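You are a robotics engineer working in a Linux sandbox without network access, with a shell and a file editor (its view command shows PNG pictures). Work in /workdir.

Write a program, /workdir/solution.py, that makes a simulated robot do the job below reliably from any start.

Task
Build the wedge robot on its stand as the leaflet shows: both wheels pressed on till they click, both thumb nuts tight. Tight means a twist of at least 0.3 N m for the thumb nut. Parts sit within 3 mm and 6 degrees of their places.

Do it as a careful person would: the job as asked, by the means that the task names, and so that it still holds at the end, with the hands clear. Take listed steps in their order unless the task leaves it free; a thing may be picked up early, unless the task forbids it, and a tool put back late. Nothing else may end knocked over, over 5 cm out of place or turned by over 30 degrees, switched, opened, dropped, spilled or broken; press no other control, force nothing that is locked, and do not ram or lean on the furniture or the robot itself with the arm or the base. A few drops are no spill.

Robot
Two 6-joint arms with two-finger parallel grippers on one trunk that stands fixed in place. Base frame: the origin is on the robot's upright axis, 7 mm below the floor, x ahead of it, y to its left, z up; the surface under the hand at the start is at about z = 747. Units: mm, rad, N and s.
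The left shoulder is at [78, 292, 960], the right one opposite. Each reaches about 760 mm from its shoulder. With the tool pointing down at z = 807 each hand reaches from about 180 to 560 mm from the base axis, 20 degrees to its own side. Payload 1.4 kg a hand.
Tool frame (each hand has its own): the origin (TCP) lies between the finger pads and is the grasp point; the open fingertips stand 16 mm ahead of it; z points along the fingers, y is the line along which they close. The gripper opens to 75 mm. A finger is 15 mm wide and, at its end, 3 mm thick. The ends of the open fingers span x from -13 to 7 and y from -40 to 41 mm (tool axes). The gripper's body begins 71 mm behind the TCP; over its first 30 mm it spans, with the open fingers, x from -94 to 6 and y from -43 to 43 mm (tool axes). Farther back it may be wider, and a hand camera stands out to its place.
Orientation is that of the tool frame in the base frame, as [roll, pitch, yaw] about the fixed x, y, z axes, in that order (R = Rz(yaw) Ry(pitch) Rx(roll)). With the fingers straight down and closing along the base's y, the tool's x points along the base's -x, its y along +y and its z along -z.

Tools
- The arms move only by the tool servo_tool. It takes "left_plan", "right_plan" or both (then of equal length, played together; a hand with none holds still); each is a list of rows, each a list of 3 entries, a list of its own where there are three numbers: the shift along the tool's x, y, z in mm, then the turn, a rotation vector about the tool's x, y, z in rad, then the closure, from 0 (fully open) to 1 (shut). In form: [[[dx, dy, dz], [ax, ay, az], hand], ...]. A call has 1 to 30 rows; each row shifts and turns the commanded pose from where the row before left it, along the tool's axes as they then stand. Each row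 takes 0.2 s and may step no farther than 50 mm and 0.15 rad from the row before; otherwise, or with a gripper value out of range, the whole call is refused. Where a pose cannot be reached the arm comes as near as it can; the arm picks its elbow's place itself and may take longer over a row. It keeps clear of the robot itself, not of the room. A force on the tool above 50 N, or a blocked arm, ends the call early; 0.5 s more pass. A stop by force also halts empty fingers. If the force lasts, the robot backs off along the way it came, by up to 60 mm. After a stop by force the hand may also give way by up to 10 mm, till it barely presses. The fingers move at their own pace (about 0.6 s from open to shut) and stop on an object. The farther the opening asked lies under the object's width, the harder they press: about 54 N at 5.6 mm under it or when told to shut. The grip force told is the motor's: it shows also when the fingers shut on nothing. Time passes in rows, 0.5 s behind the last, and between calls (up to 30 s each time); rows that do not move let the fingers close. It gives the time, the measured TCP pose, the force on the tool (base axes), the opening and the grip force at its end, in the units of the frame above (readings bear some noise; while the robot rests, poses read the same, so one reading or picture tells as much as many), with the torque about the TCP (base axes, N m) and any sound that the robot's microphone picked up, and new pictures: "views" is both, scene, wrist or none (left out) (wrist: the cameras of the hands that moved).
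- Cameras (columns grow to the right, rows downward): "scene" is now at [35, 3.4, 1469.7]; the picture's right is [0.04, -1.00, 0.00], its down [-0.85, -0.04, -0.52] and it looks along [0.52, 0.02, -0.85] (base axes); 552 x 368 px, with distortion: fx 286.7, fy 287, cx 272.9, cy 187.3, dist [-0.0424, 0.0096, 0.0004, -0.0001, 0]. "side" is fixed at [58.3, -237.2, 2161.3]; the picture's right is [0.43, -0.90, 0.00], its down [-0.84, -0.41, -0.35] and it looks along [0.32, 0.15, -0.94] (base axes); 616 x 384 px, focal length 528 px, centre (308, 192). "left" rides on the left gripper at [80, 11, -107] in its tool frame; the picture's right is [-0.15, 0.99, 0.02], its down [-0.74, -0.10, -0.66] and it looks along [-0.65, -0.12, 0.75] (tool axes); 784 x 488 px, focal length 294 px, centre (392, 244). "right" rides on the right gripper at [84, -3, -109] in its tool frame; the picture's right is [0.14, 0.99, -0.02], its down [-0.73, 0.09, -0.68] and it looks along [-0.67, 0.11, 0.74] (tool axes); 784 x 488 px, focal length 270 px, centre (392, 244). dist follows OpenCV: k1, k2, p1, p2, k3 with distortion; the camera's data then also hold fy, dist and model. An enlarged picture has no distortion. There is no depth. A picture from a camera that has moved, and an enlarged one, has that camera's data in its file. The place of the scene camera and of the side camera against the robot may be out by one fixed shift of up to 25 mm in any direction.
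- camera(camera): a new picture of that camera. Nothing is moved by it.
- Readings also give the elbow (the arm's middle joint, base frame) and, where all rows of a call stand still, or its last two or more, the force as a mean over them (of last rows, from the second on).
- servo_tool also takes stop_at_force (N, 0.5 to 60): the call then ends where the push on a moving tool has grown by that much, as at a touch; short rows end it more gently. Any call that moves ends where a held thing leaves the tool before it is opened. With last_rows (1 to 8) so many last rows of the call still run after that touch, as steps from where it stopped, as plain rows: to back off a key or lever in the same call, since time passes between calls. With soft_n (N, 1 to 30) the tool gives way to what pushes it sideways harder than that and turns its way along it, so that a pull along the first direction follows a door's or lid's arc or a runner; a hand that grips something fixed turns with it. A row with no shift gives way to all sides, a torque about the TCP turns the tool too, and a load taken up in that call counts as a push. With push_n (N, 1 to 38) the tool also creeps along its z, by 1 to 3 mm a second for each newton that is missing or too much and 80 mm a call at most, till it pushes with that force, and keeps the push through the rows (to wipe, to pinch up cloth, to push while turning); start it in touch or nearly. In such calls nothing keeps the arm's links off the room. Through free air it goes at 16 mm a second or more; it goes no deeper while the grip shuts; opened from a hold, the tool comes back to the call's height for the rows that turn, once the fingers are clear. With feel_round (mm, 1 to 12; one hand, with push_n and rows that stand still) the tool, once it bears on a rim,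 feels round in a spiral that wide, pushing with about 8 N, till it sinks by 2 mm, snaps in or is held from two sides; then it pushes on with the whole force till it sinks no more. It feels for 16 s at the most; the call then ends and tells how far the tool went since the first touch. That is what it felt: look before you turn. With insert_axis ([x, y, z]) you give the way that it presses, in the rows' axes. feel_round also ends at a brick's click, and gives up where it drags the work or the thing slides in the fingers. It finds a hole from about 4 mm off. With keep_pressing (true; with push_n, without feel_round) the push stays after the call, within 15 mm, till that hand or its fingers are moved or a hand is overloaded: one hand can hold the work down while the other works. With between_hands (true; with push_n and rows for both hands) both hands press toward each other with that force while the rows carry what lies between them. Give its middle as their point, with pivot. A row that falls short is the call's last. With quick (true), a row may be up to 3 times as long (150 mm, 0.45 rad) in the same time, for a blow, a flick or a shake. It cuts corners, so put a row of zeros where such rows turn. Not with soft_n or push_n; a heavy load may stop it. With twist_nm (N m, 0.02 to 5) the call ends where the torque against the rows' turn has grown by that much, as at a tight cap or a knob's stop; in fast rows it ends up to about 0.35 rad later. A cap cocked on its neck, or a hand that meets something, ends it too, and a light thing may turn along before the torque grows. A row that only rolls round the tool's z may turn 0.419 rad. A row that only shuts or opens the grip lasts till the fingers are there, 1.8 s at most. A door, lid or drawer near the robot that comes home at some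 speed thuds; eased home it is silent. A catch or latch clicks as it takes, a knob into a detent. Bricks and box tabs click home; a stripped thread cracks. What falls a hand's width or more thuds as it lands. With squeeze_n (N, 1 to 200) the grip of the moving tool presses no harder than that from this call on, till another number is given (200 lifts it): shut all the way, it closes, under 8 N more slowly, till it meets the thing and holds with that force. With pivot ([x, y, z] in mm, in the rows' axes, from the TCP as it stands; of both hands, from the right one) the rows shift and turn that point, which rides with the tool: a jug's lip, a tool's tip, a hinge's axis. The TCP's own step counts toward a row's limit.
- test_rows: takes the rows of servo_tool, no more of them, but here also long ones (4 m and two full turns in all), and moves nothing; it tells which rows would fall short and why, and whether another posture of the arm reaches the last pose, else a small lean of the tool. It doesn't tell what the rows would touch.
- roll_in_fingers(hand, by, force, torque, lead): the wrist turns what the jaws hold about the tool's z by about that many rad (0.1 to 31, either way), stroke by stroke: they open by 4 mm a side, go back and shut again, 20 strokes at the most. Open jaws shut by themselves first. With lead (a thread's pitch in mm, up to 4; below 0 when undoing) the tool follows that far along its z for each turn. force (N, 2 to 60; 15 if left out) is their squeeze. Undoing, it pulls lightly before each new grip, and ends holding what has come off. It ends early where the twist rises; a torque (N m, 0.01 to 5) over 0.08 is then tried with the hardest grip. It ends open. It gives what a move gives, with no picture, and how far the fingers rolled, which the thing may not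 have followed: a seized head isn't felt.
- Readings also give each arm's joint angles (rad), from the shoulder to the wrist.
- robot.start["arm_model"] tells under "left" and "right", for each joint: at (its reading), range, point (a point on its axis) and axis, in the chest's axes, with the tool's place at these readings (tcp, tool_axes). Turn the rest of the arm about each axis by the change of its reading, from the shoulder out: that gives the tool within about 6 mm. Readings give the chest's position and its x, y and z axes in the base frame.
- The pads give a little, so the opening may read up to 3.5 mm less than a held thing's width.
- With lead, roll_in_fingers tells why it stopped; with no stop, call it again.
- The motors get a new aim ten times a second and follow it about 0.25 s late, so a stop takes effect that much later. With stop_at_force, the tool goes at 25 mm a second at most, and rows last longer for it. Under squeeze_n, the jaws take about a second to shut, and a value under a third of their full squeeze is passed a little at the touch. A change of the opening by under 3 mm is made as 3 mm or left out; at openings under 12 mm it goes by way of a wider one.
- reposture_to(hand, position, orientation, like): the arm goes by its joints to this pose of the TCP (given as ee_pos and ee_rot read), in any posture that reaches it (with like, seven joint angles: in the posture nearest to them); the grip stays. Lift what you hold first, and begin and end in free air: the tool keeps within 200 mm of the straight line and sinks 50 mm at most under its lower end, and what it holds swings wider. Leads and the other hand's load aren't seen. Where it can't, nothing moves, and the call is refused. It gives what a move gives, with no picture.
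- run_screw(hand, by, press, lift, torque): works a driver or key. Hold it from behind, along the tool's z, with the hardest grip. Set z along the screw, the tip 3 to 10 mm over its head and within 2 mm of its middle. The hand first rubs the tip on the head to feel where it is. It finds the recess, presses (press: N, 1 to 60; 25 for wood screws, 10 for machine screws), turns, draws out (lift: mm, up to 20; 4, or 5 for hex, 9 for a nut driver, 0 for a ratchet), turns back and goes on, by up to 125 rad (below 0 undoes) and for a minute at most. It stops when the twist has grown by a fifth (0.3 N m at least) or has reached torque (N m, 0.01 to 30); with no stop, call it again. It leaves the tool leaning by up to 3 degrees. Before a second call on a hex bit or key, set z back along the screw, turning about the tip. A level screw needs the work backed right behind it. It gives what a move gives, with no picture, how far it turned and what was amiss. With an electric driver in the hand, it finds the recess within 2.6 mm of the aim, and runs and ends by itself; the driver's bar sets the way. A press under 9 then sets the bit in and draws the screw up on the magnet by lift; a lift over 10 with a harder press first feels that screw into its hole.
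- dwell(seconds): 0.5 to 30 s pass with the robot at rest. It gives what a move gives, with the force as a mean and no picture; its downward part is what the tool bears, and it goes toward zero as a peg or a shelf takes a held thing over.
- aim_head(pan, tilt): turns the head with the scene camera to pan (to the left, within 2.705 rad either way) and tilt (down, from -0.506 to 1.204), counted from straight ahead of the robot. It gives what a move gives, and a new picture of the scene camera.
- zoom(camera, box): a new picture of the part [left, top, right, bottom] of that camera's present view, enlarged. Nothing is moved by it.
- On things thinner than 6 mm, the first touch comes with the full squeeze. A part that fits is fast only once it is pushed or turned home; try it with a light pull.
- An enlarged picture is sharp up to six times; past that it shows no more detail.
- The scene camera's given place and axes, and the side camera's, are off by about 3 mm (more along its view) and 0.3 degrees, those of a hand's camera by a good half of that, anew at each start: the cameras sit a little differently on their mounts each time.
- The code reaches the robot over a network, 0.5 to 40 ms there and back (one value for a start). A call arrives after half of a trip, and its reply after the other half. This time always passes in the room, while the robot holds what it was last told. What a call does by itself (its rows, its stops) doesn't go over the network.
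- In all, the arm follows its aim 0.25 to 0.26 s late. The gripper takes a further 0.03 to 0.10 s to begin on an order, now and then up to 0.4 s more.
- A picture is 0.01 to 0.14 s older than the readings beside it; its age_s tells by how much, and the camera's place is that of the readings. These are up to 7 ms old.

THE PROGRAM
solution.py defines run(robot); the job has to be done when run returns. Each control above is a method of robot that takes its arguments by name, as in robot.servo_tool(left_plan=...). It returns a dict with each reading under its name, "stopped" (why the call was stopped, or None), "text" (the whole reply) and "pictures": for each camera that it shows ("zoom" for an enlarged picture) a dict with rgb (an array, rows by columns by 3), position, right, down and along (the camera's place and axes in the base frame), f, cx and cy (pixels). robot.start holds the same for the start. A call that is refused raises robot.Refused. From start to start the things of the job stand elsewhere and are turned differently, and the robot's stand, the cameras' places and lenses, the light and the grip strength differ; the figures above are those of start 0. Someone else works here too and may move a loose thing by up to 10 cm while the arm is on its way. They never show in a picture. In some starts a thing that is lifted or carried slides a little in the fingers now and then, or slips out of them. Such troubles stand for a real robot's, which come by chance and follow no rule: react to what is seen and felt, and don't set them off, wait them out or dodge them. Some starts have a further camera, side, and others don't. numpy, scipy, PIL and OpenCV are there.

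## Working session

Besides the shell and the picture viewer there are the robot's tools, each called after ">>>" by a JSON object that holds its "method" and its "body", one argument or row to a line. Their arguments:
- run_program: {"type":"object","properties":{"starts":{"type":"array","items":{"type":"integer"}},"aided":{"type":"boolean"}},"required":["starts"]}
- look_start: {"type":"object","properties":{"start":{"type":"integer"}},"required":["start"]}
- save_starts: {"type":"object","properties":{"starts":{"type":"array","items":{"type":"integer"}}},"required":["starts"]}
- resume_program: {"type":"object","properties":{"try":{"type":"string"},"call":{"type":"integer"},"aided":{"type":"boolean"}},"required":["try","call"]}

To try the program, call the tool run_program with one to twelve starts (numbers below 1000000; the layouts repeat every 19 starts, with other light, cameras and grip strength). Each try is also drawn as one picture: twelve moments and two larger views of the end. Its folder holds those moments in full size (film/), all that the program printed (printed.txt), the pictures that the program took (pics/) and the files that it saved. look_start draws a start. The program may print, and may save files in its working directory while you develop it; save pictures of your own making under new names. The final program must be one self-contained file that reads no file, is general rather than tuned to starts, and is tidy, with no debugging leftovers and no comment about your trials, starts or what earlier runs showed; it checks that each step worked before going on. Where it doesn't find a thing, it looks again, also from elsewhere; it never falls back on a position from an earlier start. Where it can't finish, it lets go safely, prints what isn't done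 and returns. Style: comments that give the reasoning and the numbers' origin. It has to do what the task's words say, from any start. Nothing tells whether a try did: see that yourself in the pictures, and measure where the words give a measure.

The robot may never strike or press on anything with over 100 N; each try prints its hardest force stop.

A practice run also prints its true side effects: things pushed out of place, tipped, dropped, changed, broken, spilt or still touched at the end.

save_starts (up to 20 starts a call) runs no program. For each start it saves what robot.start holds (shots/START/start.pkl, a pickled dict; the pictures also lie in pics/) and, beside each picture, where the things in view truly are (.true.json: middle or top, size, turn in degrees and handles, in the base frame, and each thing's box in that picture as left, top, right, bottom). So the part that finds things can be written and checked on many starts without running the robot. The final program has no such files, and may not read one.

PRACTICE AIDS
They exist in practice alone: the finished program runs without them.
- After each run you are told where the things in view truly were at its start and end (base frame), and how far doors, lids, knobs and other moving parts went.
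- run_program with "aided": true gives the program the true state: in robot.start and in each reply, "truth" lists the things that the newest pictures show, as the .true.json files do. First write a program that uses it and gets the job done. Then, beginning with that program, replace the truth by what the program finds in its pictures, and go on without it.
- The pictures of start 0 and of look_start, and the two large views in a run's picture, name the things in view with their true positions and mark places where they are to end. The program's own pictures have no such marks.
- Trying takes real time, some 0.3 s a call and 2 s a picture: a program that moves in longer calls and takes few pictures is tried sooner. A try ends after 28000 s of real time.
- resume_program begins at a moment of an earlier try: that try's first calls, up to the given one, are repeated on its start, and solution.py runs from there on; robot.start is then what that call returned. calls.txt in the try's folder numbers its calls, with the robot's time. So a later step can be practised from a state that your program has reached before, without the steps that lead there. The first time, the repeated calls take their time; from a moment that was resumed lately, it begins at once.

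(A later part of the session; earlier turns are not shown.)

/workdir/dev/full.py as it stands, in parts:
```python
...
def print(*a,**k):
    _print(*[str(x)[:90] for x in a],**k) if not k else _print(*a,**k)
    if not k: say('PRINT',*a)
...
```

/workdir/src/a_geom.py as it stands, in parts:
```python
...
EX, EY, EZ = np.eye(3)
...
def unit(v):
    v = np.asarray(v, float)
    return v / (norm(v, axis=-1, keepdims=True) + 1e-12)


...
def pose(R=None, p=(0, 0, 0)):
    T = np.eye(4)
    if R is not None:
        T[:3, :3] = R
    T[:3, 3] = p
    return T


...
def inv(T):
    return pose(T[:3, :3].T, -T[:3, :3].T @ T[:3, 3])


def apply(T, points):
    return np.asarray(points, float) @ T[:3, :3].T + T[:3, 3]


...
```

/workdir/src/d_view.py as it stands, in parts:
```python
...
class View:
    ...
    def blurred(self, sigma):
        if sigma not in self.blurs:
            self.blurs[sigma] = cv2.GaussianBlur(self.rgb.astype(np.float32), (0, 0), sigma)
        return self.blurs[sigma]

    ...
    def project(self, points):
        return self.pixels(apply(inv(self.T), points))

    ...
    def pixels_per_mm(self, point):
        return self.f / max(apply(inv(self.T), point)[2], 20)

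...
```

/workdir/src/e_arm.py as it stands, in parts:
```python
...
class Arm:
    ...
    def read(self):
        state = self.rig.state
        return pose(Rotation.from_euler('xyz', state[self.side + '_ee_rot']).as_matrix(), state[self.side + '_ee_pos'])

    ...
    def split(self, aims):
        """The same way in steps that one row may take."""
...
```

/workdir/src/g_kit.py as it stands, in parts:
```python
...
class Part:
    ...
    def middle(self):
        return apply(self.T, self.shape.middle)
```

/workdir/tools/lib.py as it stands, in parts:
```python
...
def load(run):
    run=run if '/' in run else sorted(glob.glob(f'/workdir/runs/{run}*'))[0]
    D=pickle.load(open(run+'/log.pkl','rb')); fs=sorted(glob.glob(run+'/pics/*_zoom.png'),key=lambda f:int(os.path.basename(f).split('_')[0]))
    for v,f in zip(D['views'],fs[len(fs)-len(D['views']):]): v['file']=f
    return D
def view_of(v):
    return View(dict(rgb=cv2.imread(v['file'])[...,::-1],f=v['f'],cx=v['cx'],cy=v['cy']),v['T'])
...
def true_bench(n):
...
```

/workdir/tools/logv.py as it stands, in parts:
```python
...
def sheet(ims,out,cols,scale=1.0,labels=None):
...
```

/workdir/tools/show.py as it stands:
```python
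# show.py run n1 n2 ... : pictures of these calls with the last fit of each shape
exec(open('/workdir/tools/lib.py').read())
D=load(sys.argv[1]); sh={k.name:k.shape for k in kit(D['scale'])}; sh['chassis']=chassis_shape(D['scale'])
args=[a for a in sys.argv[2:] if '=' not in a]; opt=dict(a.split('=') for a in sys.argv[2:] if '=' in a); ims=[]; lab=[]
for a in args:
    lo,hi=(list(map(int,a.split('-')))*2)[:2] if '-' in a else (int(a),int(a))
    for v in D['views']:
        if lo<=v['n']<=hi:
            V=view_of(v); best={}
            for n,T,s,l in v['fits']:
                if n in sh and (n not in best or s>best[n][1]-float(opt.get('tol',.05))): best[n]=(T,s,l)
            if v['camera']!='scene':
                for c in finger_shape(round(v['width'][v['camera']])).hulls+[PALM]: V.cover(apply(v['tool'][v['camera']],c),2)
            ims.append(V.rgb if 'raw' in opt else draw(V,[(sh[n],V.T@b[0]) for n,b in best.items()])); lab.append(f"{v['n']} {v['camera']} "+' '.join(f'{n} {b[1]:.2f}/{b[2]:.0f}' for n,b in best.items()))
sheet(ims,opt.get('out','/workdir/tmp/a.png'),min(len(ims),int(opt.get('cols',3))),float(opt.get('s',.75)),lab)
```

View /workdir/tmp/a.png

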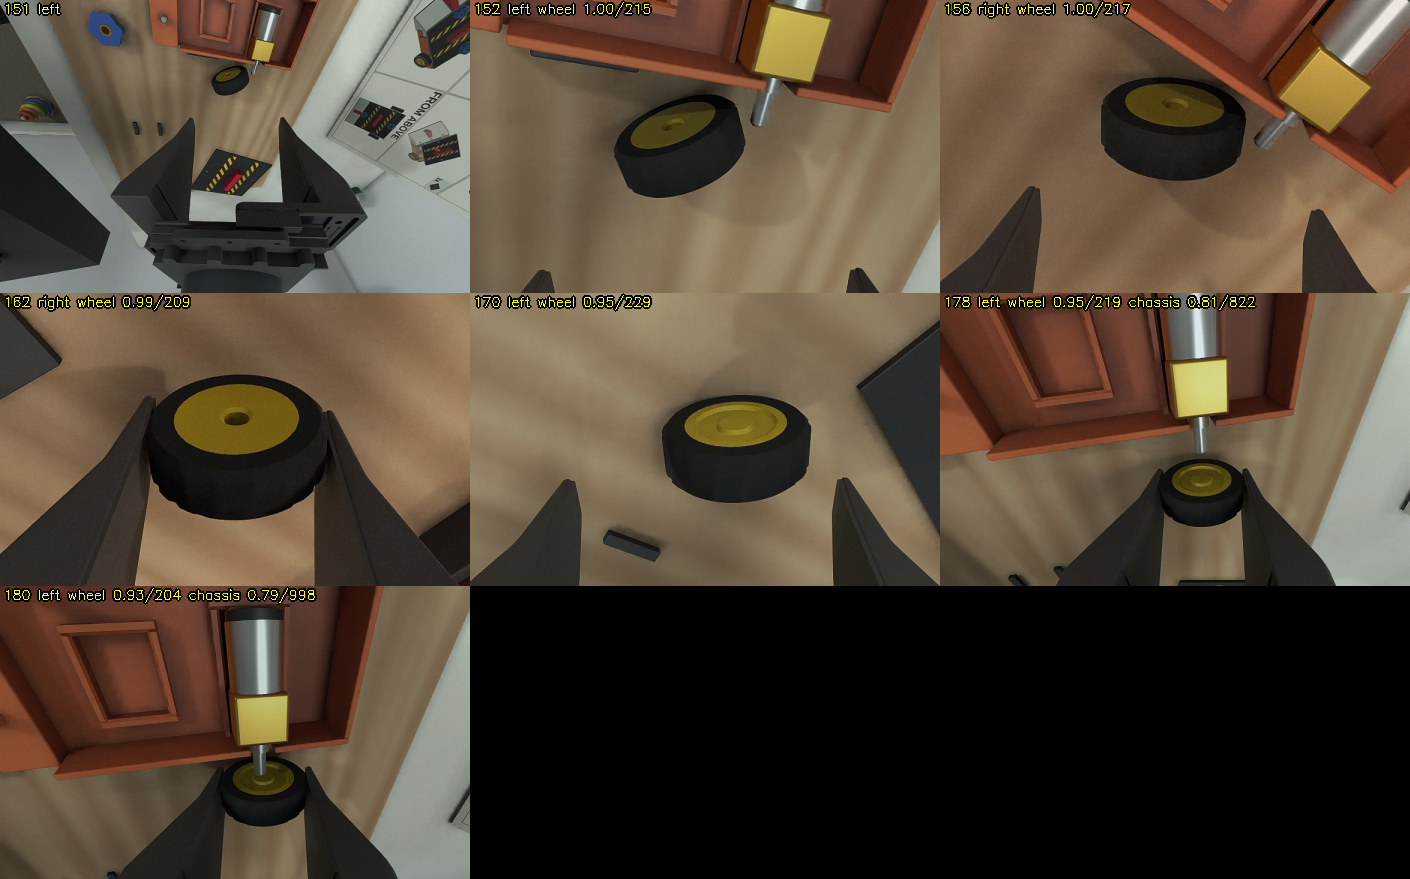

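```bash
cd /workdir && ls runs | sed 's/_start.*//' | uniq -c | tr '\n' ' '; cat > tmp/wf.py <<'E'
exec(open('/workdir/tools/lib.py').read())
out=[]
for run in sorted(glob.glob('/workdir/runs/0*')):
    if not os.path.exists(run+'/log.pkl'): continue
    try: D=load(run)
    except Exception as e: continue
    s=D.get('scale')
    if not s: continue
    for v in D['views']:
        fs=[f for f in v.get('fits',[]) if f[0]=='wheel' and f[2]>.75 and f[3]>120]
        if not fs or 'file' not in v: continue
        f=max(fs,key=lambda f:f[2]); V=view_of(v); T=V.T@f[1]
        eye=apply(inv(T),V.T[:3,3]); tw=unit(eye)[0]
        # face frame: z out of the seen face, y toward the eye
        z=EX*np.sign(tw); y=unit(eye-z*(eye@z)); F=T@pose(np.c_[np.cross(y,z),y,z],8*s*z)
        g=np.arange(-18,18,.25)+.125; X,Y=np.meshgrid(g,g)
        im=cv2.remap(V.rgb,V.project(apply(F,s*np.dstack([X,Y,0*X]))).astype(np.float32),None,cv2.INTER_LINEAR)
        out.append(dict(run=run,n=v['n'],cam=v['camera'],tw=tw,im=im,ppm=V.pixels_per_mm(T[:3,3]),v={k:v[k] for k in('file','f','cx','cy','T')},T=T,s=s))
pickle.dump(out,open('tmp/wf.pkl','wb')); print(len(out),sum(abs(o['tw'])>.3 for o in out))
E
python3 tmp/wf.py; cat > tmp/wf2.py <<'E'
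exec(open('/workdir/tools/lib.py').read())
O=[o for o in pickle.load(open('tmp/wf.pkl','rb')) if abs(o['tw'])>.25]
print(len(O))
sel=O[::max(1,len(O)//130)][:136]
sheet([np.clip(o['im']*(170/np.percentile(o['im'],95)),0,255).astype(np.uint8) for o in sel],'tmp/a.png',17,.6,[f"{o['cam'][0]}{o['tw']:.2f}" for o in sel])
E
python3 tmp/wf2.py
```

```text
      1 002       1 003       1 004       2 005       2 006       1 007       2 008       2 009       1 010       1 011       1 012       1 013       2 014       2 015       8 016       4 017       4 018       4 019       4 020       4 021       4 022       1 023       1 024       8 025 289 237
254
```

View /workdir/tmp/a.png

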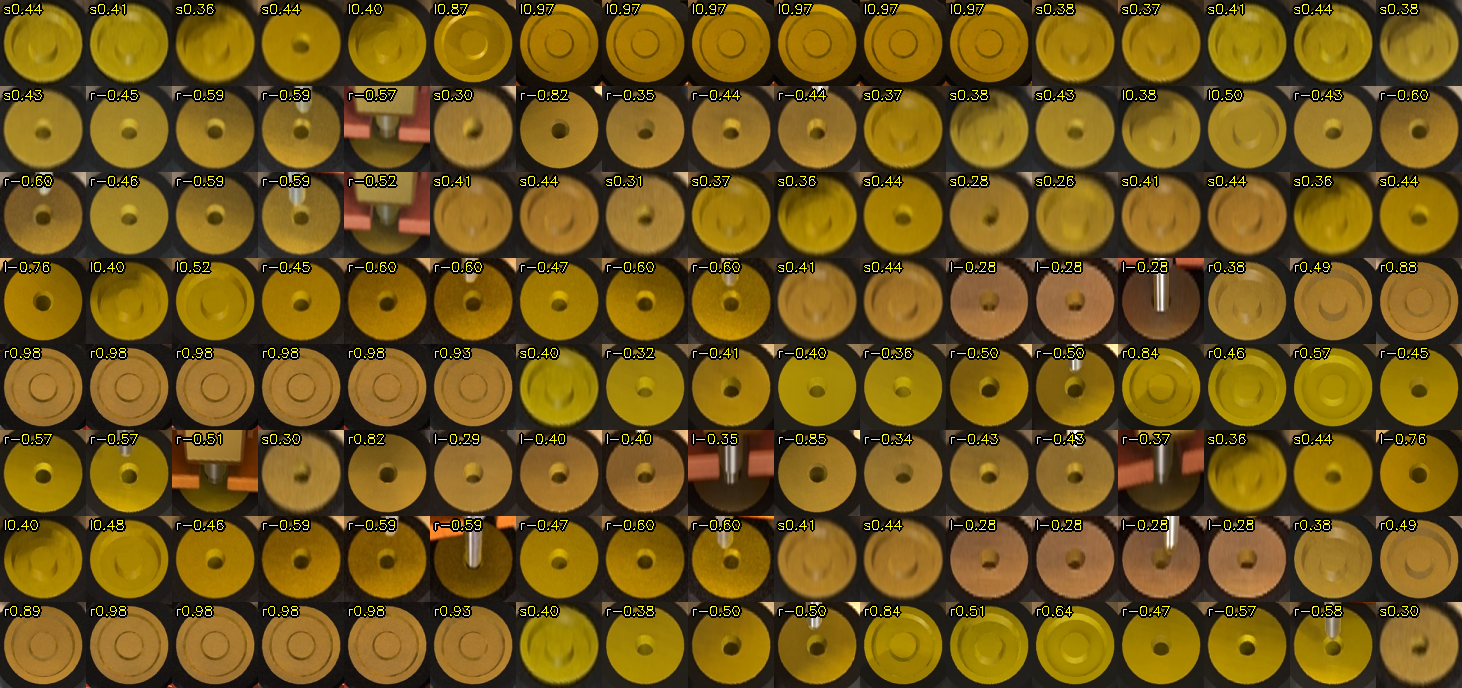

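```bash
cd /workdir && cat > tmp/wf3.py <<'E'
exec(open('/workdir/tools/lib.py').read())
O=[o for o in pickle.load(open('tmp/wf.pkl','rb')) if abs(o['tw'])>.25]
for o in O:
    V=view_of(o['v']); s=o['s']; sg=np.sign(o['tw'])
    a=np.arange(24)*np.pi/12
    def sp(radii):
        P=np.array([[(8*sg,r*np.cos(x),r*np.sin(x)) for r in radii] for x in a])*s
        px=V.project(apply(o['T'],P)).astype(np.float32)
        return np.log(cv2.remap(V.blurred(.8),px,None,cv2.INTER_LINEAR)[...,:2].mean(2)+10)
    inner=sp(np.linspace(0,4,6)); outer=sp(np.linspace(10,14,6))
    o['c']=np.percentile(inner,90)-np.percentile(inner,10); o['o']=np.ptp(outer,axis=1).mean(); o['ci']=np.ptp(inner,axis=1).mean()
    o['r']=o['ci']/o['o']
O.sort(key=lambda o:o['r'])
print(np.round([o['r'] for o in O],1))
sel=[o for o in O if .5<o['r']<5.5][:102]
sheet([np.clip(o['im']*(170/np.percentile(o['im'],95)),0,255).astype(np.uint8) for o in sel],'tmp/a.png',14,.7,[f"{o['r']:.1f} {o['cam'][0]}{abs(o['tw']):.2f}" for o in sel])
E
python3 tmp/wf3.py
```

```text
[ 0.1  0.1  0.1  0.1  0.1  0.1  0.1  0.1  0.1  0.1  0.1  0.1  0.1  0.1  0.1  0.1  0.1  0.1  0.1  0.1  0.1  0.1  0.1  0.1  0.1  0.1  0.2  0.2  0.2  0.2  0.2  0.2  0.2
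  0.2  0.2  0.2  0.2  0.2  0.2  0.2  0.2  0.2  0.2  0.2  0.2  0.2  0.2  0.2  0.2  0.2  0.2  0.2  0.2  0.2  0.2  0.2  0.2  0.2  0.2  0.2  0.2  0.2  0.3  0.3  0.3  0.3
  0.3  0.3  0.3  0.3  0.3  0.3  0.3  0.3  0.3  0.3  0.3  0.3  0.3  0.3  0.4  0.4  0.4  0.4  0.4  0.4  0.4  0.4  0.4  0.4  0.4  0.4  0.4  0.4  0.4  0.4  0.5  0.7  0.8
  0.9  1.1  1.3  1.6  1.7  1.8  1.8  1.8  1.8  1.8  1.8  2.3  2.4  2.5  2.5  2.8  2.9  2.9  2.9  3.1  3.2  3.3  3.4  3.7  4.   4.2  4.2  4.3  4.3  4.4  4.5  4.7  4.8
  4.9  5.1  5.3  5.5  5.7  5.8  6.4  6.5  6.6  6.6  6.7  7.   7.2  7.3  7.4  7.4  7.6  7.6  7.6  7.7  7.8  8.   8.   8.2  8.5  8.5  8.8  9.   9.1  9.4  9.5  9.6  9.7
  9.8 10.1 10.6 10.6 10.7 10.9 10.9 11.1 11.3 11.4 11.6 11.9 12.  12.1 12.2 12.5 12.5 12.5 12.6 12.7 12.7 13.  13.3 13.6 13.9 14.1 14.2 14.3 14.4 14.5 14.5 14.9 14.9
 15.1 15.1 15.2 15.2 15.4 15.8 15.8 16.2 16.2 16.2 16.3 16.3 16.3 16.4 16.5 16.6 16.7 17.3 17.3 17.5 17.5 17.5 17.6 17.6 17.7 17.7 17.7 17.9 18.4 18.5 18.6 18.9 19.3
 19.4 19.5 19.6 20.9 20.9 22.3 22.6 23.1 23.4 23.8 24.  24.1 24.2 24.2 24.7 25.2 25.4 26.4 28.7 30.  30.9 32.9 34.2]
```

View /workdir/tmp/a.png

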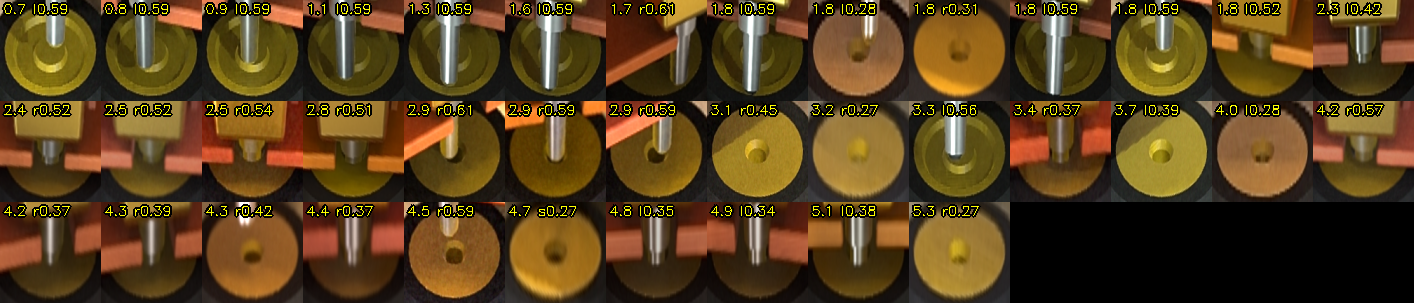

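```bash
cd /workdir && sed -i 's/np.ptp(outer,axis=1).mean()/np.median(np.ptp(outer,axis=1))/; s/np.ptp(inner,axis=1).mean()/np.median(np.ptp(inner,axis=1))/' tmp/wf3.py && python3 tmp/wf3.py | tr -s ' ' | tr '\n' ' ' | cut -c250-700; cp tmp/a.png tmp/b.png; echo; grep -n "receiver" runs/025_start1/dev.txt runs/025_start1_*/dev.txt 2>/dev/null | cut -c1-200 | head; ls runs | grep 025
```

```text
3 0.3 0.3 0.3 0.3  0.3 0.3 0.3 0.4 0.4 0.4 0.4 0.4 0.4 0.4 0.4 0.4 0.4 0.4 0.4 0.4 0.4 0.5 0.5 0.5 0.5 0.5 0.5 0.5 0.5 0.5 0.5 0.5 0.6 0.6 0.6 0.6 0.7  0.7 0.9 1.1 1.3 1.5 1.6 1.7 1.9 2.3 2.7 2.7 3. 3.2 3.2 3.4 3.5 3.5 3.8 3.8 4.4 4.8 5.1 5.2 5.6 5.8 5.8 6.4 6.5 6.6 6.7 6.8 7. 7.  7.1 7.1 7.3 7.5 7.9 7.9 8.2 8.4 8.6 8.8 9. 9.1 9.1 9.1 9.3 9.6 9.7 10.3 10.6 10.7 10.7 10.9 10.9 11. 11.1 11.2 11.4 11.5 11.5 11.5 11.6 11.7 12.2  12.5 12.6 12.6 12.7 12

runs/025_start1/dev.txt:26:[81] identify receiver 0.98/44 [ 178. -419.  754.]
runs/025_start1/dev.txt:27:[81] add receiver@[ 165. -430.  751.]
runs/025_start1/dev.txt:104:[257] PRINT Not done: receiver, battery, ramp, plate, nut, nut.
025_start1
025_start10
025_start3
025_start5
025_start6
025_start7
025_start8
025_start9
```

View /workdir/tmp/b.png

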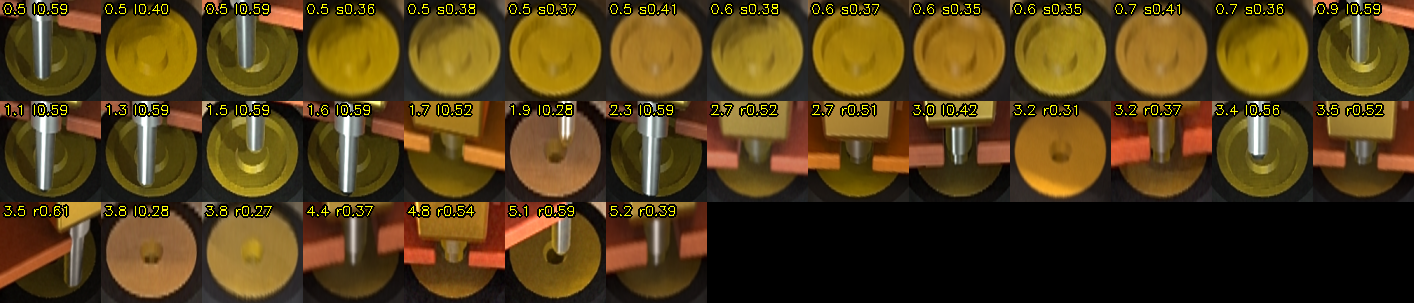

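```bash
cd /workdir && python3 tools/show.py /workdir/runs/025_start1 81 cols=1 s=.8 && python3 - <<'E'
exec(open('/workdir/tools/lib.py').read())
a=cv2.imread('tmp/a.png'); fs=sorted(glob.glob('shots/1/pics/*.png')); print(fs)
ims=[cv2.imread(f)[...,::-1] for f in fs]+[a[...,::-1]]
sheet([cv2.resize(i,(700,440)) for i in ims],'tmp/a.png',2,1.,['']*len(ims))
for n in (1,20):
  b=true_bench(n)
  print([(p.kind.name,p.middle.round()) for p in b.parts], b.rig.arms[1].foot)
E
grep -i receiver runs/025_start1/*.txt | cut -c1-250 | head -5
```

```text
['shots/1/pics/000_left.png', 'shots/1/pics/000_right.png', 'shots/1/pics/000_scene.png', 'shots/1/pics/000_side.png']
[('motor', array([414.,  37., 755.])), ('motor', array([ 355., -273.,  755.])), ('battery', array([431., 104., 755.])), ('receiver', array([ 181., -423.,  754.])), ('ramp', array([528.,  55., 760.])), ('plate', array([ 421., -405.,  755.])), ('wheel', array([341.,  56., 767.])), ('wheel', array([ 258., -281.,  767.])), ('nut', array([ 267., -387.,  752.])), ('nut', array([384., 243., 752.]))] [  59.9 -300.   960. ]
runs/025_start1/dev.txt:[81] identify receiver 0.98/44 [ 178. -419.  754.]
runs/025_start1/dev.txt:[81] add receiver@[ 165. -430.  751.]
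runs/025_start1/dev.txt:[257] PRINT Not done: receiver, battery, ramp, plate, nut, nut.
runs/025_start1/printed.txt:Not done: receiver, battery, ramp, plate, nut, nut.Traceback (most recent call last):
  File "<stdin>", line 6, in <module>
  File "<string>", line 76, in true_bench
  File "<string>", line 62, in __init__
FileNotFoundError: [Errno 2] No such file or directory: '/workdir/shots/20/start.pkl'
```

View /workdir/tmp/a.png

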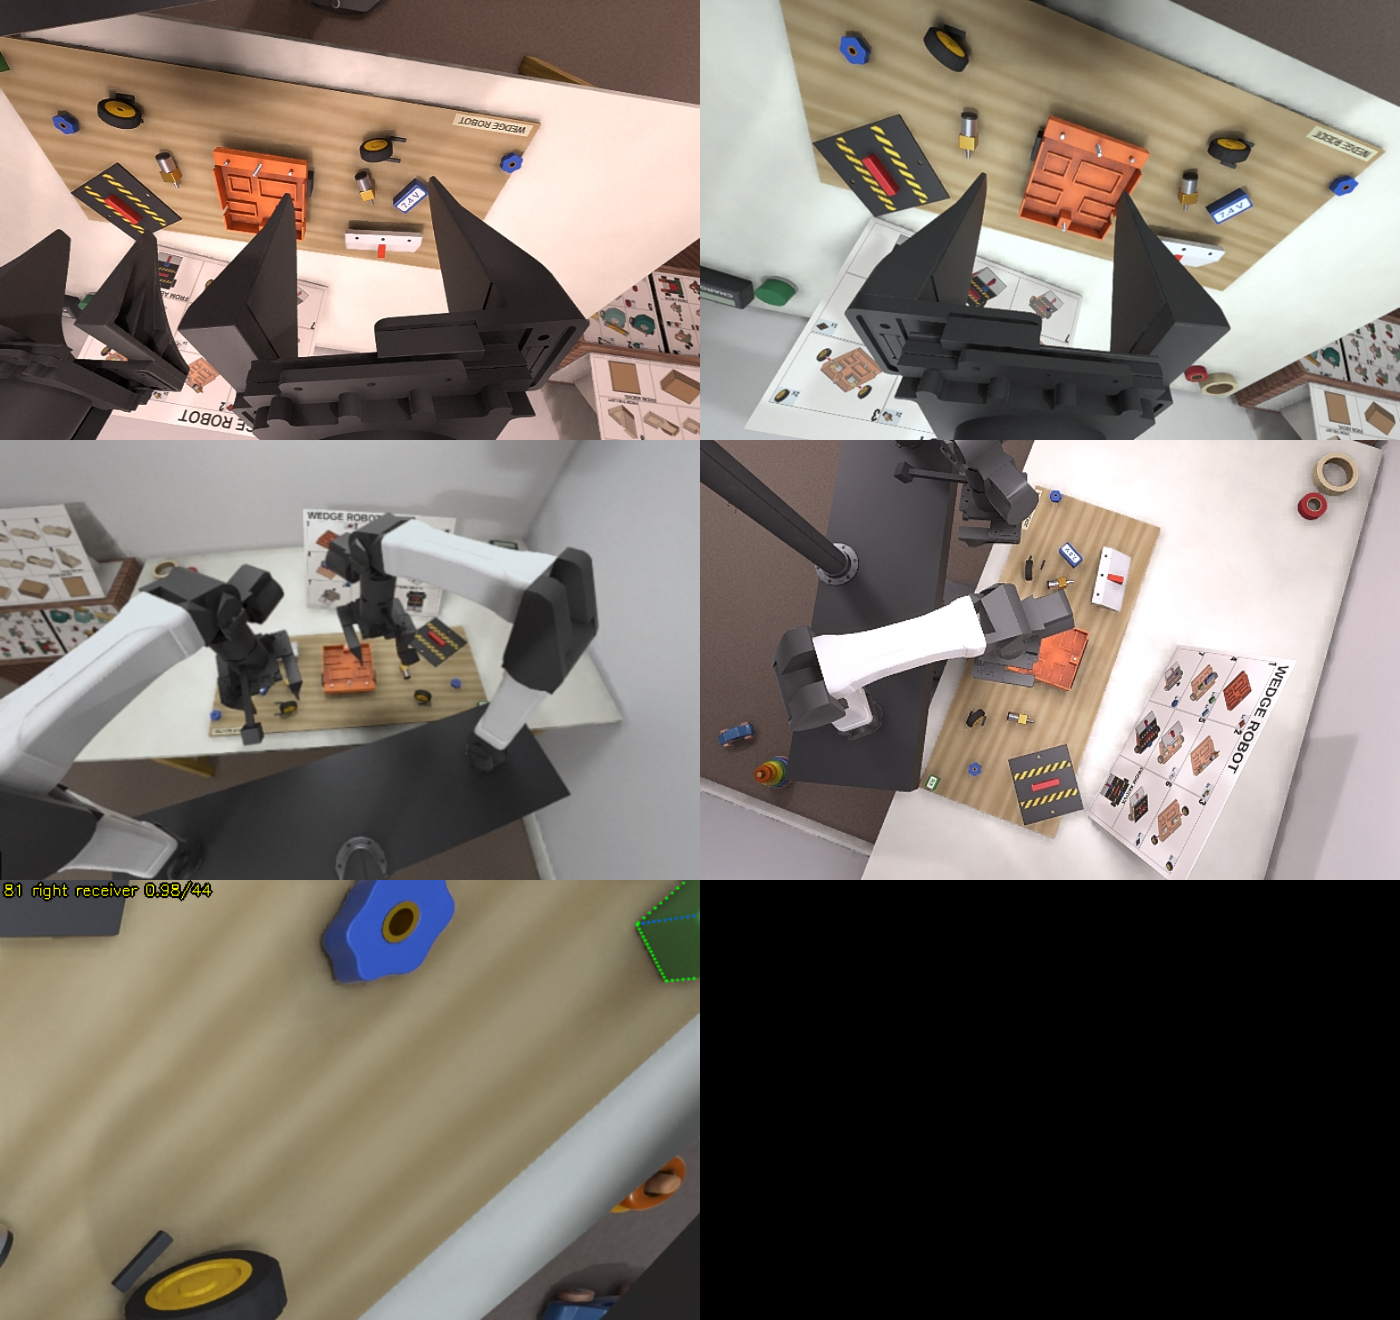

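```bash
cd /workdir && cat dev/harness.py | head -70; cat > tools/slips.py <<'E'
exec(open('/workdir/tools/lib.py').read())
for run in sorted(glob.glob('/workdir/runs/0*')):
    if not os.path.exists(run+'/log.pkl') or run.split('/')[-1]<sys.argv[1]: continue
    D=pickle.load(open(run+'/log.pkl','rb')); L=D['log']
    for i,e in enumerate(L):
        st=e.get('state') or {}
        if 'left the tool' in str(st.get('stopped') or e.get('stopped') or ''):
            side='left' if '(left' in str(st.get('stopped') or e.get('stopped')) else 'right'
            j=i-1
            while j>0 and (L[j].get('state') or {}).get(side+'_gripper_force',9)>1: j-=1
            t0=L[j+1]['state']['t']; P=D.get('place')
            print(run[14:],i,side,'dt %.1f'%(st['t']-t0),'w',L[j+1]['state'][side+'_gripper_width'],'moved',(e['tool'][side]-L[j+1]['tool'][side])[:3,3].round(),'in chassis frame',apply(inv(P),e['tool'][side][:3,3]).round() if P is not None and len(P) else '')
E
python3 tools/slips.py 005
```

```text
# ---- development harness (never part of the final file)
import pickle, time, os, traceback
np.set_printoptions(precision=2,suppress=True,linewidth=220)
LOG=[]; TAG=['']; VIEWS=[]; BASE=[0]; TRUTH={}
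_logf=open('dev.txt','w',buffering=1)
def say(*a): print(f'[{len(LOG)+BASE[0]}]',*[round(float(x),2) if isinstance(x,float) else x for x in a],file=_logf)
def six(T):
    s=as_six(T); s[3:]/=DEG; return s
_call=Rig.call
T_START=time.time(); LIMIT=[400,600]
class Halt(BaseException): pass
def _logged(self,name,**k):
    if len(LOG)>LIMIT[0] or time.time()-T_START>LIMIT[1]: say('HALT'); raise Halt()
    r=_call(self,name,**k)
    LOG.append(dict(name=name,tag=TAG[0],args=k,state={a:b for a,b in self.state.items() if a not in('pictures','text','truth')},truth=r.get('truth'),text=r['text'],aim={a.side:a.aim.copy() for a in self.arms},tool={a.side:a.tool for a in self.arms}))
    if r['stopped']: say('STOP',name,r['stopped'])
    if name!='zoom':
        for l in r['text'].split('\n'):
            if l and not l.startswith(('t:','left_','right_','chest','head pan','left joints','right joints')): say('   TEXT',l[:250])
    return r
Rig.call=_logged
_picture=Rig.picture
def _pic(self,camera,T,point,radius):
    v=_picture(self,camera,T,point,radius)
    VIEWS.append(dict(n=len(LOG)+BASE[0],tag=TAG[0],camera=camera,T=T.copy(),f=v.f,cx=v.centre[0]+.5,cy=v.centre[1]+.5,tool={a.side:a.tool for a in self.arms},width={a.side:a.width for a in self.arms},mount={a.side:a.mount for a in self.arms},truth=LOG[-1]['truth'],fits=[]))
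    v.log=VIEWS[-1]
    return v
Rig.picture=_pic
_fit=fit
def fit(views,shape,T,*a,**k):
    F=_fit(views,shape,T,*a,**k)
    for v in views:
        if hasattr(v,'log'): v.log['fits'].append((getattr(shape,'name','chassis' if len(shape.at)>500 else '?'),inv(v.T)@F.T,F.support,F.length))
    return F
def save(**k): pickle.dump(dict(log=LOG,views=VIEWS,**k),open('log.pkl','wb'))
def name_shapes(bench):
    bench.chassis.name='chassis'
    for k in bench.kinds: k.shape.name=k.name
def setup(robot):
    rig=Rig(robot); rig.first=robot.start; t=time.time()
    for a in rig.arms: a.swing_to(park_pose(a))
    rig.aim_head(0,1.05)
    cal=Calibration(rig,find_chassis(rig)); say('rough',six(cal.rough)); cal.run()
    say('scale',round(cal.scale*100,2),'place',six(cal.place),'time',time.time()-t,'scenefix',apply(rig.scene_fix,cal.place[:3,3])-cal.place[:3,3],six(rig.scene_fix)[3:])
    for a in rig.arms: say(a.side,a.errors/DEG)
    say(np.array([l[3].support for l in cal.looks]),np.sqrt((cal.misses(cal.values)**2).mean(0))/[1,1,1,DEG,DEG,DEG])
    bench=Bench(rig,cal.scale,cal.place); name_shapes(bench)
    return bench
def checkpoint(bench,label):
    rig=bench.rig; n=len(LOG)+BASE[0]; say('CHECKPOINT',label,n)
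    pickle.dump(dict(n=n,t=rig.state['t'],first=rig.first,lenses=rig.lenses,fix=rig.scene_fix,scale=bench.scale,place=bench.place,state=rig.state,
      parts=[(p.kind.name,p.T,None if p.seat is None else [i for i,s in enumerate(p.kind.seats) if s is p.seat][0]) for p in bench.parts],
      arms=[dict(errors=a.errors,mount=a.mount,aim=a.aim,closure=a.closure,hold=a.hold,held=None if a.held is None else bench.parts.index(a.held)) for a in rig.arms]),open(f'cp_{n}.pkl','wb'))
def restore(robot,path):
    D=pickle.load(open(path,'rb')); BASE[0]=D['n']
    class F: start=D['first']
    rig=Rig(F); rig.first=D['first']; rig.robot=robot; rig.state=robot.start if 'left_ee_pos' in robot.start else D['state']; rig.lenses=D['lenses']; rig.scene_fix=D['fix']
    bench=Bench(rig,D['scale'],D['place']); name_shapes(bench); K={k.name:k for k in bench.kinds}
    for name,T,seat in D['parts']:
        p=Part(K[name],T); p.seat=None if seat is None else K[name].seats[seat]; bench.parts.append(p)
    for a,d in zip(rig.arms,D['arms']):
        a.__dict__.update(d); a.held=None if d['held'] is None else bench.parts[d['held']]
    return bench
def truth_parts(bench):
    bench.rig.look(); K={k.name:k for k in bench.kinds}; K['pack']=K['battery']
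    for t in {(t['name'],round(t['centre'][1]/10)):t for e in LOG for t in e['truth'] or []}.values():
        k=K.get(t['name'].split()[-1])
        if 'chassis' in t['name']: say('true chassis',t['centre'],t['yaw'],t['foot_top_z'])
        if not k: continueTraceback (most recent call last):
  File "/workdir/tools/slips.py", line 4, in <module>
    D=pickle.load(open(run+'/log.pkl','rb')); L=D['log']
                                                ~^^^^^^^
TypeError: list indices must be integers or slices, not str
```

```bash
cd /workdir && python3 tools/slips.py 016
```

```text
018_start4 61 left dt 2.7 w 21.1 moved [-0.  1. 67.] in chassis frame [-151.  -35.   73.]
019_start2 62 left dt 3.1 w 13.4 moved [-1.  1. 82.] in chassis frame [-301.   77.   96.]
019_start37 261 left dt 3.6 w 26.8 moved [  5. -13.   1.] in chassis frame [ 13. -54.  48.]
021_start37 490 left dt 33.4 w 23.2 moved [ 2. -2.  9.] in chassis frame [  0. -54.  71.]
022_start2 216 left dt 2.8 w 29.2 moved [-1.  1. 85.] in chassis frame [-260.  -20.   93.]
022_start38 484 right dt 8.0 w 24.4 moved [8. 7. 1.] in chassis frame [ -7. -43.  50.]
022_start38 505 left dt 9.0 w 24.4 moved [13. -5.  2.] in chassis frame [ 10. -47.  52.]
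022_start38 525 right dt 8.7 w 24.4 moved [15. 11. -3.] in chassis frame [-10. -47.  48.]
022_start38 553 right dt 15.3 w 24.4 moved [19.  3. -1.] in chassis frame [  1. -45.  47.]
022_start38 579 right dt 15.8 w 25.5 moved [18. 10. -3.] in chassis frame [ -7. -45.  48.]
022_start38 595 right dt 3.4 w 25.2 moved [12. 18. -4.] in chassis frame [-14. -49.  48.]
022_start38 625 right dt 8.7 w 24.6 moved [ 7. 16.  1.] in chassis frame [-16. -53.  52.]
022_start4 502 right dt 2.9 w 24.7 moved [ 1.  2. 88.] in chassis frame [ 386. -142.   85.]
025_start10 146 left dt 7.0 w 45.2 moved [114.  81.  74.] in chassis frame [112.   6.  88.]
025_start7 316 left dt 1.9 w 12.2 moved [-3. -2. 15.] in chassis frame [-288.   73.   31.]
025_start7 330 left dt 4.1 w 12.2 moved [-28. -78.  88.] in chassis frame [-210.   50.  103.]
025_start7 342 left dt 1.6 w 12.2 moved [-1. -0. 15.] in chassis frame [-287.   42.   31.]
025_start9 278 right dt 4.9 w 13.3 moved [-51.  67. 109.] in chassis frame [270.  25. 111.]
```

```bash
cd /workdir && for s in 3 5 6 7 8 9; do grep on_board runs/025_start$s/dev.txt | head -4 | cut -c1-200; echo; done; cat tools/drift.py; cat tools/sub.py; cat dev/trace.py
```

```text
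[40] on_board [ 0.3  9.4 19.6  0.2 -0.   0.1] board [ 352.9 -156.8  738.7   -0.1    0.1  -93.1] chas 0.84/2593 chas 0.87/1825 plate[368, -452, 750] y-86 t0  
[638] on_board [ 0.2 -2.4 19.6  0.1  0.  -1.8] board [ 353.1 -156.1  738.6   -0.2    0.2  -93.1] chas 0.77/1942 chas 0.89/1830 plate[342, -160, 796] y84 t0 chassis[342, -161, 780] y-96 t0 
[656] on_board [ 0.3  8.6 19.7  0.1  0.  -1.3] board [ 353.2 -156.1  738.5   -0.2    0.2  -93.1] chas 0.79/1937 chas 0.89/1834 plate[353, -161, 796] y85 t0 chassis[353, -162, 780] y-95 t0 

[40] on_board [-0.5  9.6 19.5  0.1  0.   0.2] board [346.7  16.6 753.3  -0.1   0.1 -95.7] chas 0.84/2476 chas 0.71/1817 plate[430, -307, 763] y57 t0  
[687] on_board [-0.1 -3.9 19.3  0.2  0.  -1.5] board [347.1  17.8 753.4  -0.3   0.1 -95.7] chas 0.84/1830 chas 0.86/1812 plate[343, 9, 809] y81 t0  
[707] on_board [ 0.3  8.4 19.3  0.2  0.1 -1. ] board [347.2  18.  753.4  -0.4   0.1 -95.7] chas 0.85/1826 chas 0.87/1816 plate[356, 7, 809] y82 t0  
[724] on_board [ 0.4  8.4 19.2  0.2  0.1 -1.2] board [347.2  18.  753.5  -0.4   0.2 -95.7] chas 0.85/1826 chas 0.86/1815 plate[356, 7, 809] y82 t0  

[40] on_board [-0.2  9.3 18.8  0.2 -0.1  0. ] board [464.7  -0.4 755.7  -0.1   0.2 -84.9] chas 0.85/2479 chas 0.67/2921 plate[605, -300, 768] y-18 t0  
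[823] on_board [ -0.7 -10.2  18.5   0.2  -0.1  -1.7] board [465.    0.8 755.8  -0.2   0.2 -85.1] chas 0.82/1689 chas 0.76/2921 plate[459, -1, 813] y93 t0  
[847] on_board [-0.1  7.8 18.5  0.2 -0.1 -1.3] board [465.    0.9 755.9  -0.2   0.2 -85.1] chas 0.84/1693 chas 0.75/2921 plate[477, 0, 813] y93 t0  
[866] on_board [-0.   7.8 18.5  0.2 -0.  -1.6] board [464.9   0.9 755.9  -0.3   0.2 -85.1] chas 0.84/1685 chas 0.76/2921 plate[477, 0, 813] y93 t0  

[40] on_board [ 0.1  9.3 18.6  0.1  0.   0.1] board [344.2 -28.3 756.   -0.1   0.1 -94.7] chas 0.84/2428 chas 0.70/1731 plate[402, -376, 766] y-92 t0  
[745] on_board [ 1.1  5.9 18.5  0.2  0.1 -1.6] board [344.3 -28.2 756.   -0.3   0.1 -94.7] chas 0.88/1632 chas 0.90/1734 plate[353, -39, 810] y82 t0  
[763] on_board [ 1.   8.3 18.4  0.2  0.1 -1.1] board [344.3 -28.1 756.1  -0.4   0.2 -94.7] chas 0.88/1631 chas 0.90/1742 plate[356, -39, 810] y82 t0  

[40] on_board [ 0.   9.3 18.6  0.1  0.1  0.1] board [352.4 -69.9 745.9  -0.1  -0.  -95.8] chas 0.85/2484 chas 0.78/1863 plate[454, -254, 756] y-16 t0  
[715] on_board [ 0.  -9.  18.4  0.1  0.1 -2. ] board [352.6 -68.9 745.9  -0.2   0.  -96. ] chas 0.87/1719 chas 0.87/1870 plate[345, -70, 801] y81 t0  
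[734] on_board [ 0.3  9.1 18.4  0.1  0.1 -1.2] board [352.6 -68.9 746.   -0.3   0.  -96. ] chas 0.88/1710 chas 0.87/1870 plate[363, -72, 801] y82 t0  

[40] on_board [ 0.2  9.6 19.6  0.1 -0.1 -0. ] board [447.6  19.4 745.9  -0.    0.1 -75.3] chas 0.81/2544 chas 0.70/2701 plate[600, -307, 754] y-68 t0  
[798] on_board [ 0.3 -0.9 19.3 -0.1 -0.1 -1.9] board [447.   20.1 746.   -0.    0.1 -75.4] chas 0.83/1910 chas 0.75/2698 plate[454, 18, 801] y-78 t0  
[823] on_board [ 0.4  8.1 19.3 -0.1 -0.1 -1.7] board [447.1  20.1 746.   -0.    0.1 -75.4] chas 0.82/1898 chas 0.74/2698 plate[463, 20, 801] y-78 t0  
[841] on_board [ 0.4  8.  19.3 -0.  -0.1 -1.7] board [447.1  19.9 746.1  -0.    0.1 -75.4] chas 0.82/1898 chas 0.74/2697 plate[463, 20, 801] y-78 t0  

# drift.py run: truth of plate/chassis along the run, printed where it changes
exec(open('/workdir/tools/lib.py').read())
import re
for run in sys.argv[1:]:
    D=load(run); marks={int(m[0]):m[1] for m in re.findall(r'\[(\d+)\] mounted (\w+)',open(glob.glob(f'/workdir/runs/{run}*')[0]+'/dev.txt').read())}
    last={}; out=[]; plate=False
    for i,e in enumerate(D['log']):
        for t in e['truth'] or []:
            k='c' if 'chassis' in t['name'] or (plate and 'plate' in t['name']) else 'B' if 'board' in t['name'] else None
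            if not k: continue
            p=np.array(t['centre'][:2])
            if k not in last or norm(p-last[k])>2: last[k]=p; out.append(f"{i+1}:{k}{p[0]:.0f},{p[1]:.0f}"+(f"t{t['tilt']}" if t['tilt'] else ''))
        if i+1 in marks: out.append('|'+marks[i+1]); plate|=marks[i+1]=='plate'
    print(run,' '.join(out))
def sub(f,a,b):
    f='/workdir/src/'+f if '/' not in f else f
    s=open(f).read(); assert s.count(a)==1,(f,a,s.count(a)); open(f,'w').write(s.replace(a,b,1))
def fmt(x):
    if isinstance(x,np.ndarray) and x.shape==(4,4): return str(six(x).round(1))
    if isinstance(x,Fit): return f'{x.support:.2f}/{x.length:.0f}'
    if isinstance(x,Move): return f'{x.arm.side} cost {x.cost:.1f} w {x.grip.width:.0f} open {x.opening:.0f} lean {np.arcsin(-(x.goal@x.grip.T)[2,0])/DEG:.0f} last {x.last} to {x.goal[:3,3].round()}'
    if isinstance(x,(float,np.floating)): return f'{x:.2f}'
    if isinstance(x,Part): return f'{x.kind.name}@{x.middle.round()}'
    if isinstance(x,Kind): return x.name
    if isinstance(x,Arm): return x.side
    return str(x)
def trace(cls,name,show=lambda a,r:fmt(r)):
    f=getattr(cls,name,None)
    if f is None: return
    def g(self,*a,**k):
        r=f(self,*a,**k); say(name,show(a,r)); return r
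    setattr(cls,name,g)
def lastfits(n=1):
    out=[]
    for v in VIEWS[-n:]:
        b={}
        for nm,T,s,l in v['fits']:
            if s>b.get(nm,(-1,))[0]: b[nm]=(s,l)
        out+=[f'{k[:4]} {s:.2f}/{l:.0f}' for k,(s,l) in b.items()]
    return ' '.join(out)
def tr(name,near=None):
    for e in LOG[::-1][:3]:
        c=[x for x in e['truth'] or [] if name in x['name']]
        if c:
            t=min(c,key=lambda x:0 if near is None else norm(x['centre']-near)); return f"{name}{[int(x) for x in t['centre']]} y{t['yaw']:.0f} t{t['tilt']}"
    return ''
trace(Finder,'identify',lambda a,r:f'{a[0].name} {fmt(r)} {a[2].round()}')
trace(Router,'next_move',lambda a,r:fmt(a[0])+' '+fmt(r))
trace(Fetcher,'check',lambda a,r:f'{r} {fmt(a[1])} faced {a[1].faced} {lastfits()}')
trace(Fetcher,'take',lambda a,r:f'{r} width {a[1].arm.width}')
trace(Fetcher,'set_down',lambda a,r:''); trace(Fetcher,'put_aside',lambda a,r:fmt(a[0]))
trace(Placer,'gauge',lambda a,r:f'{fmt(r)} {lastfits()} F{a[0].force.round()} {tr(a[0].held.kind.name,a[0].tool[:3,3])} {tr("chassis")}')
trace(Placer,'inspect',lambda a,r:f'{fmt(r)} {lastfits()} {tr(a[1].kind.name,a[0].tool[:3,3])} {tr("chassis")}')
def start_no(): return int(os.getcwd().split('start')[-1])
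```

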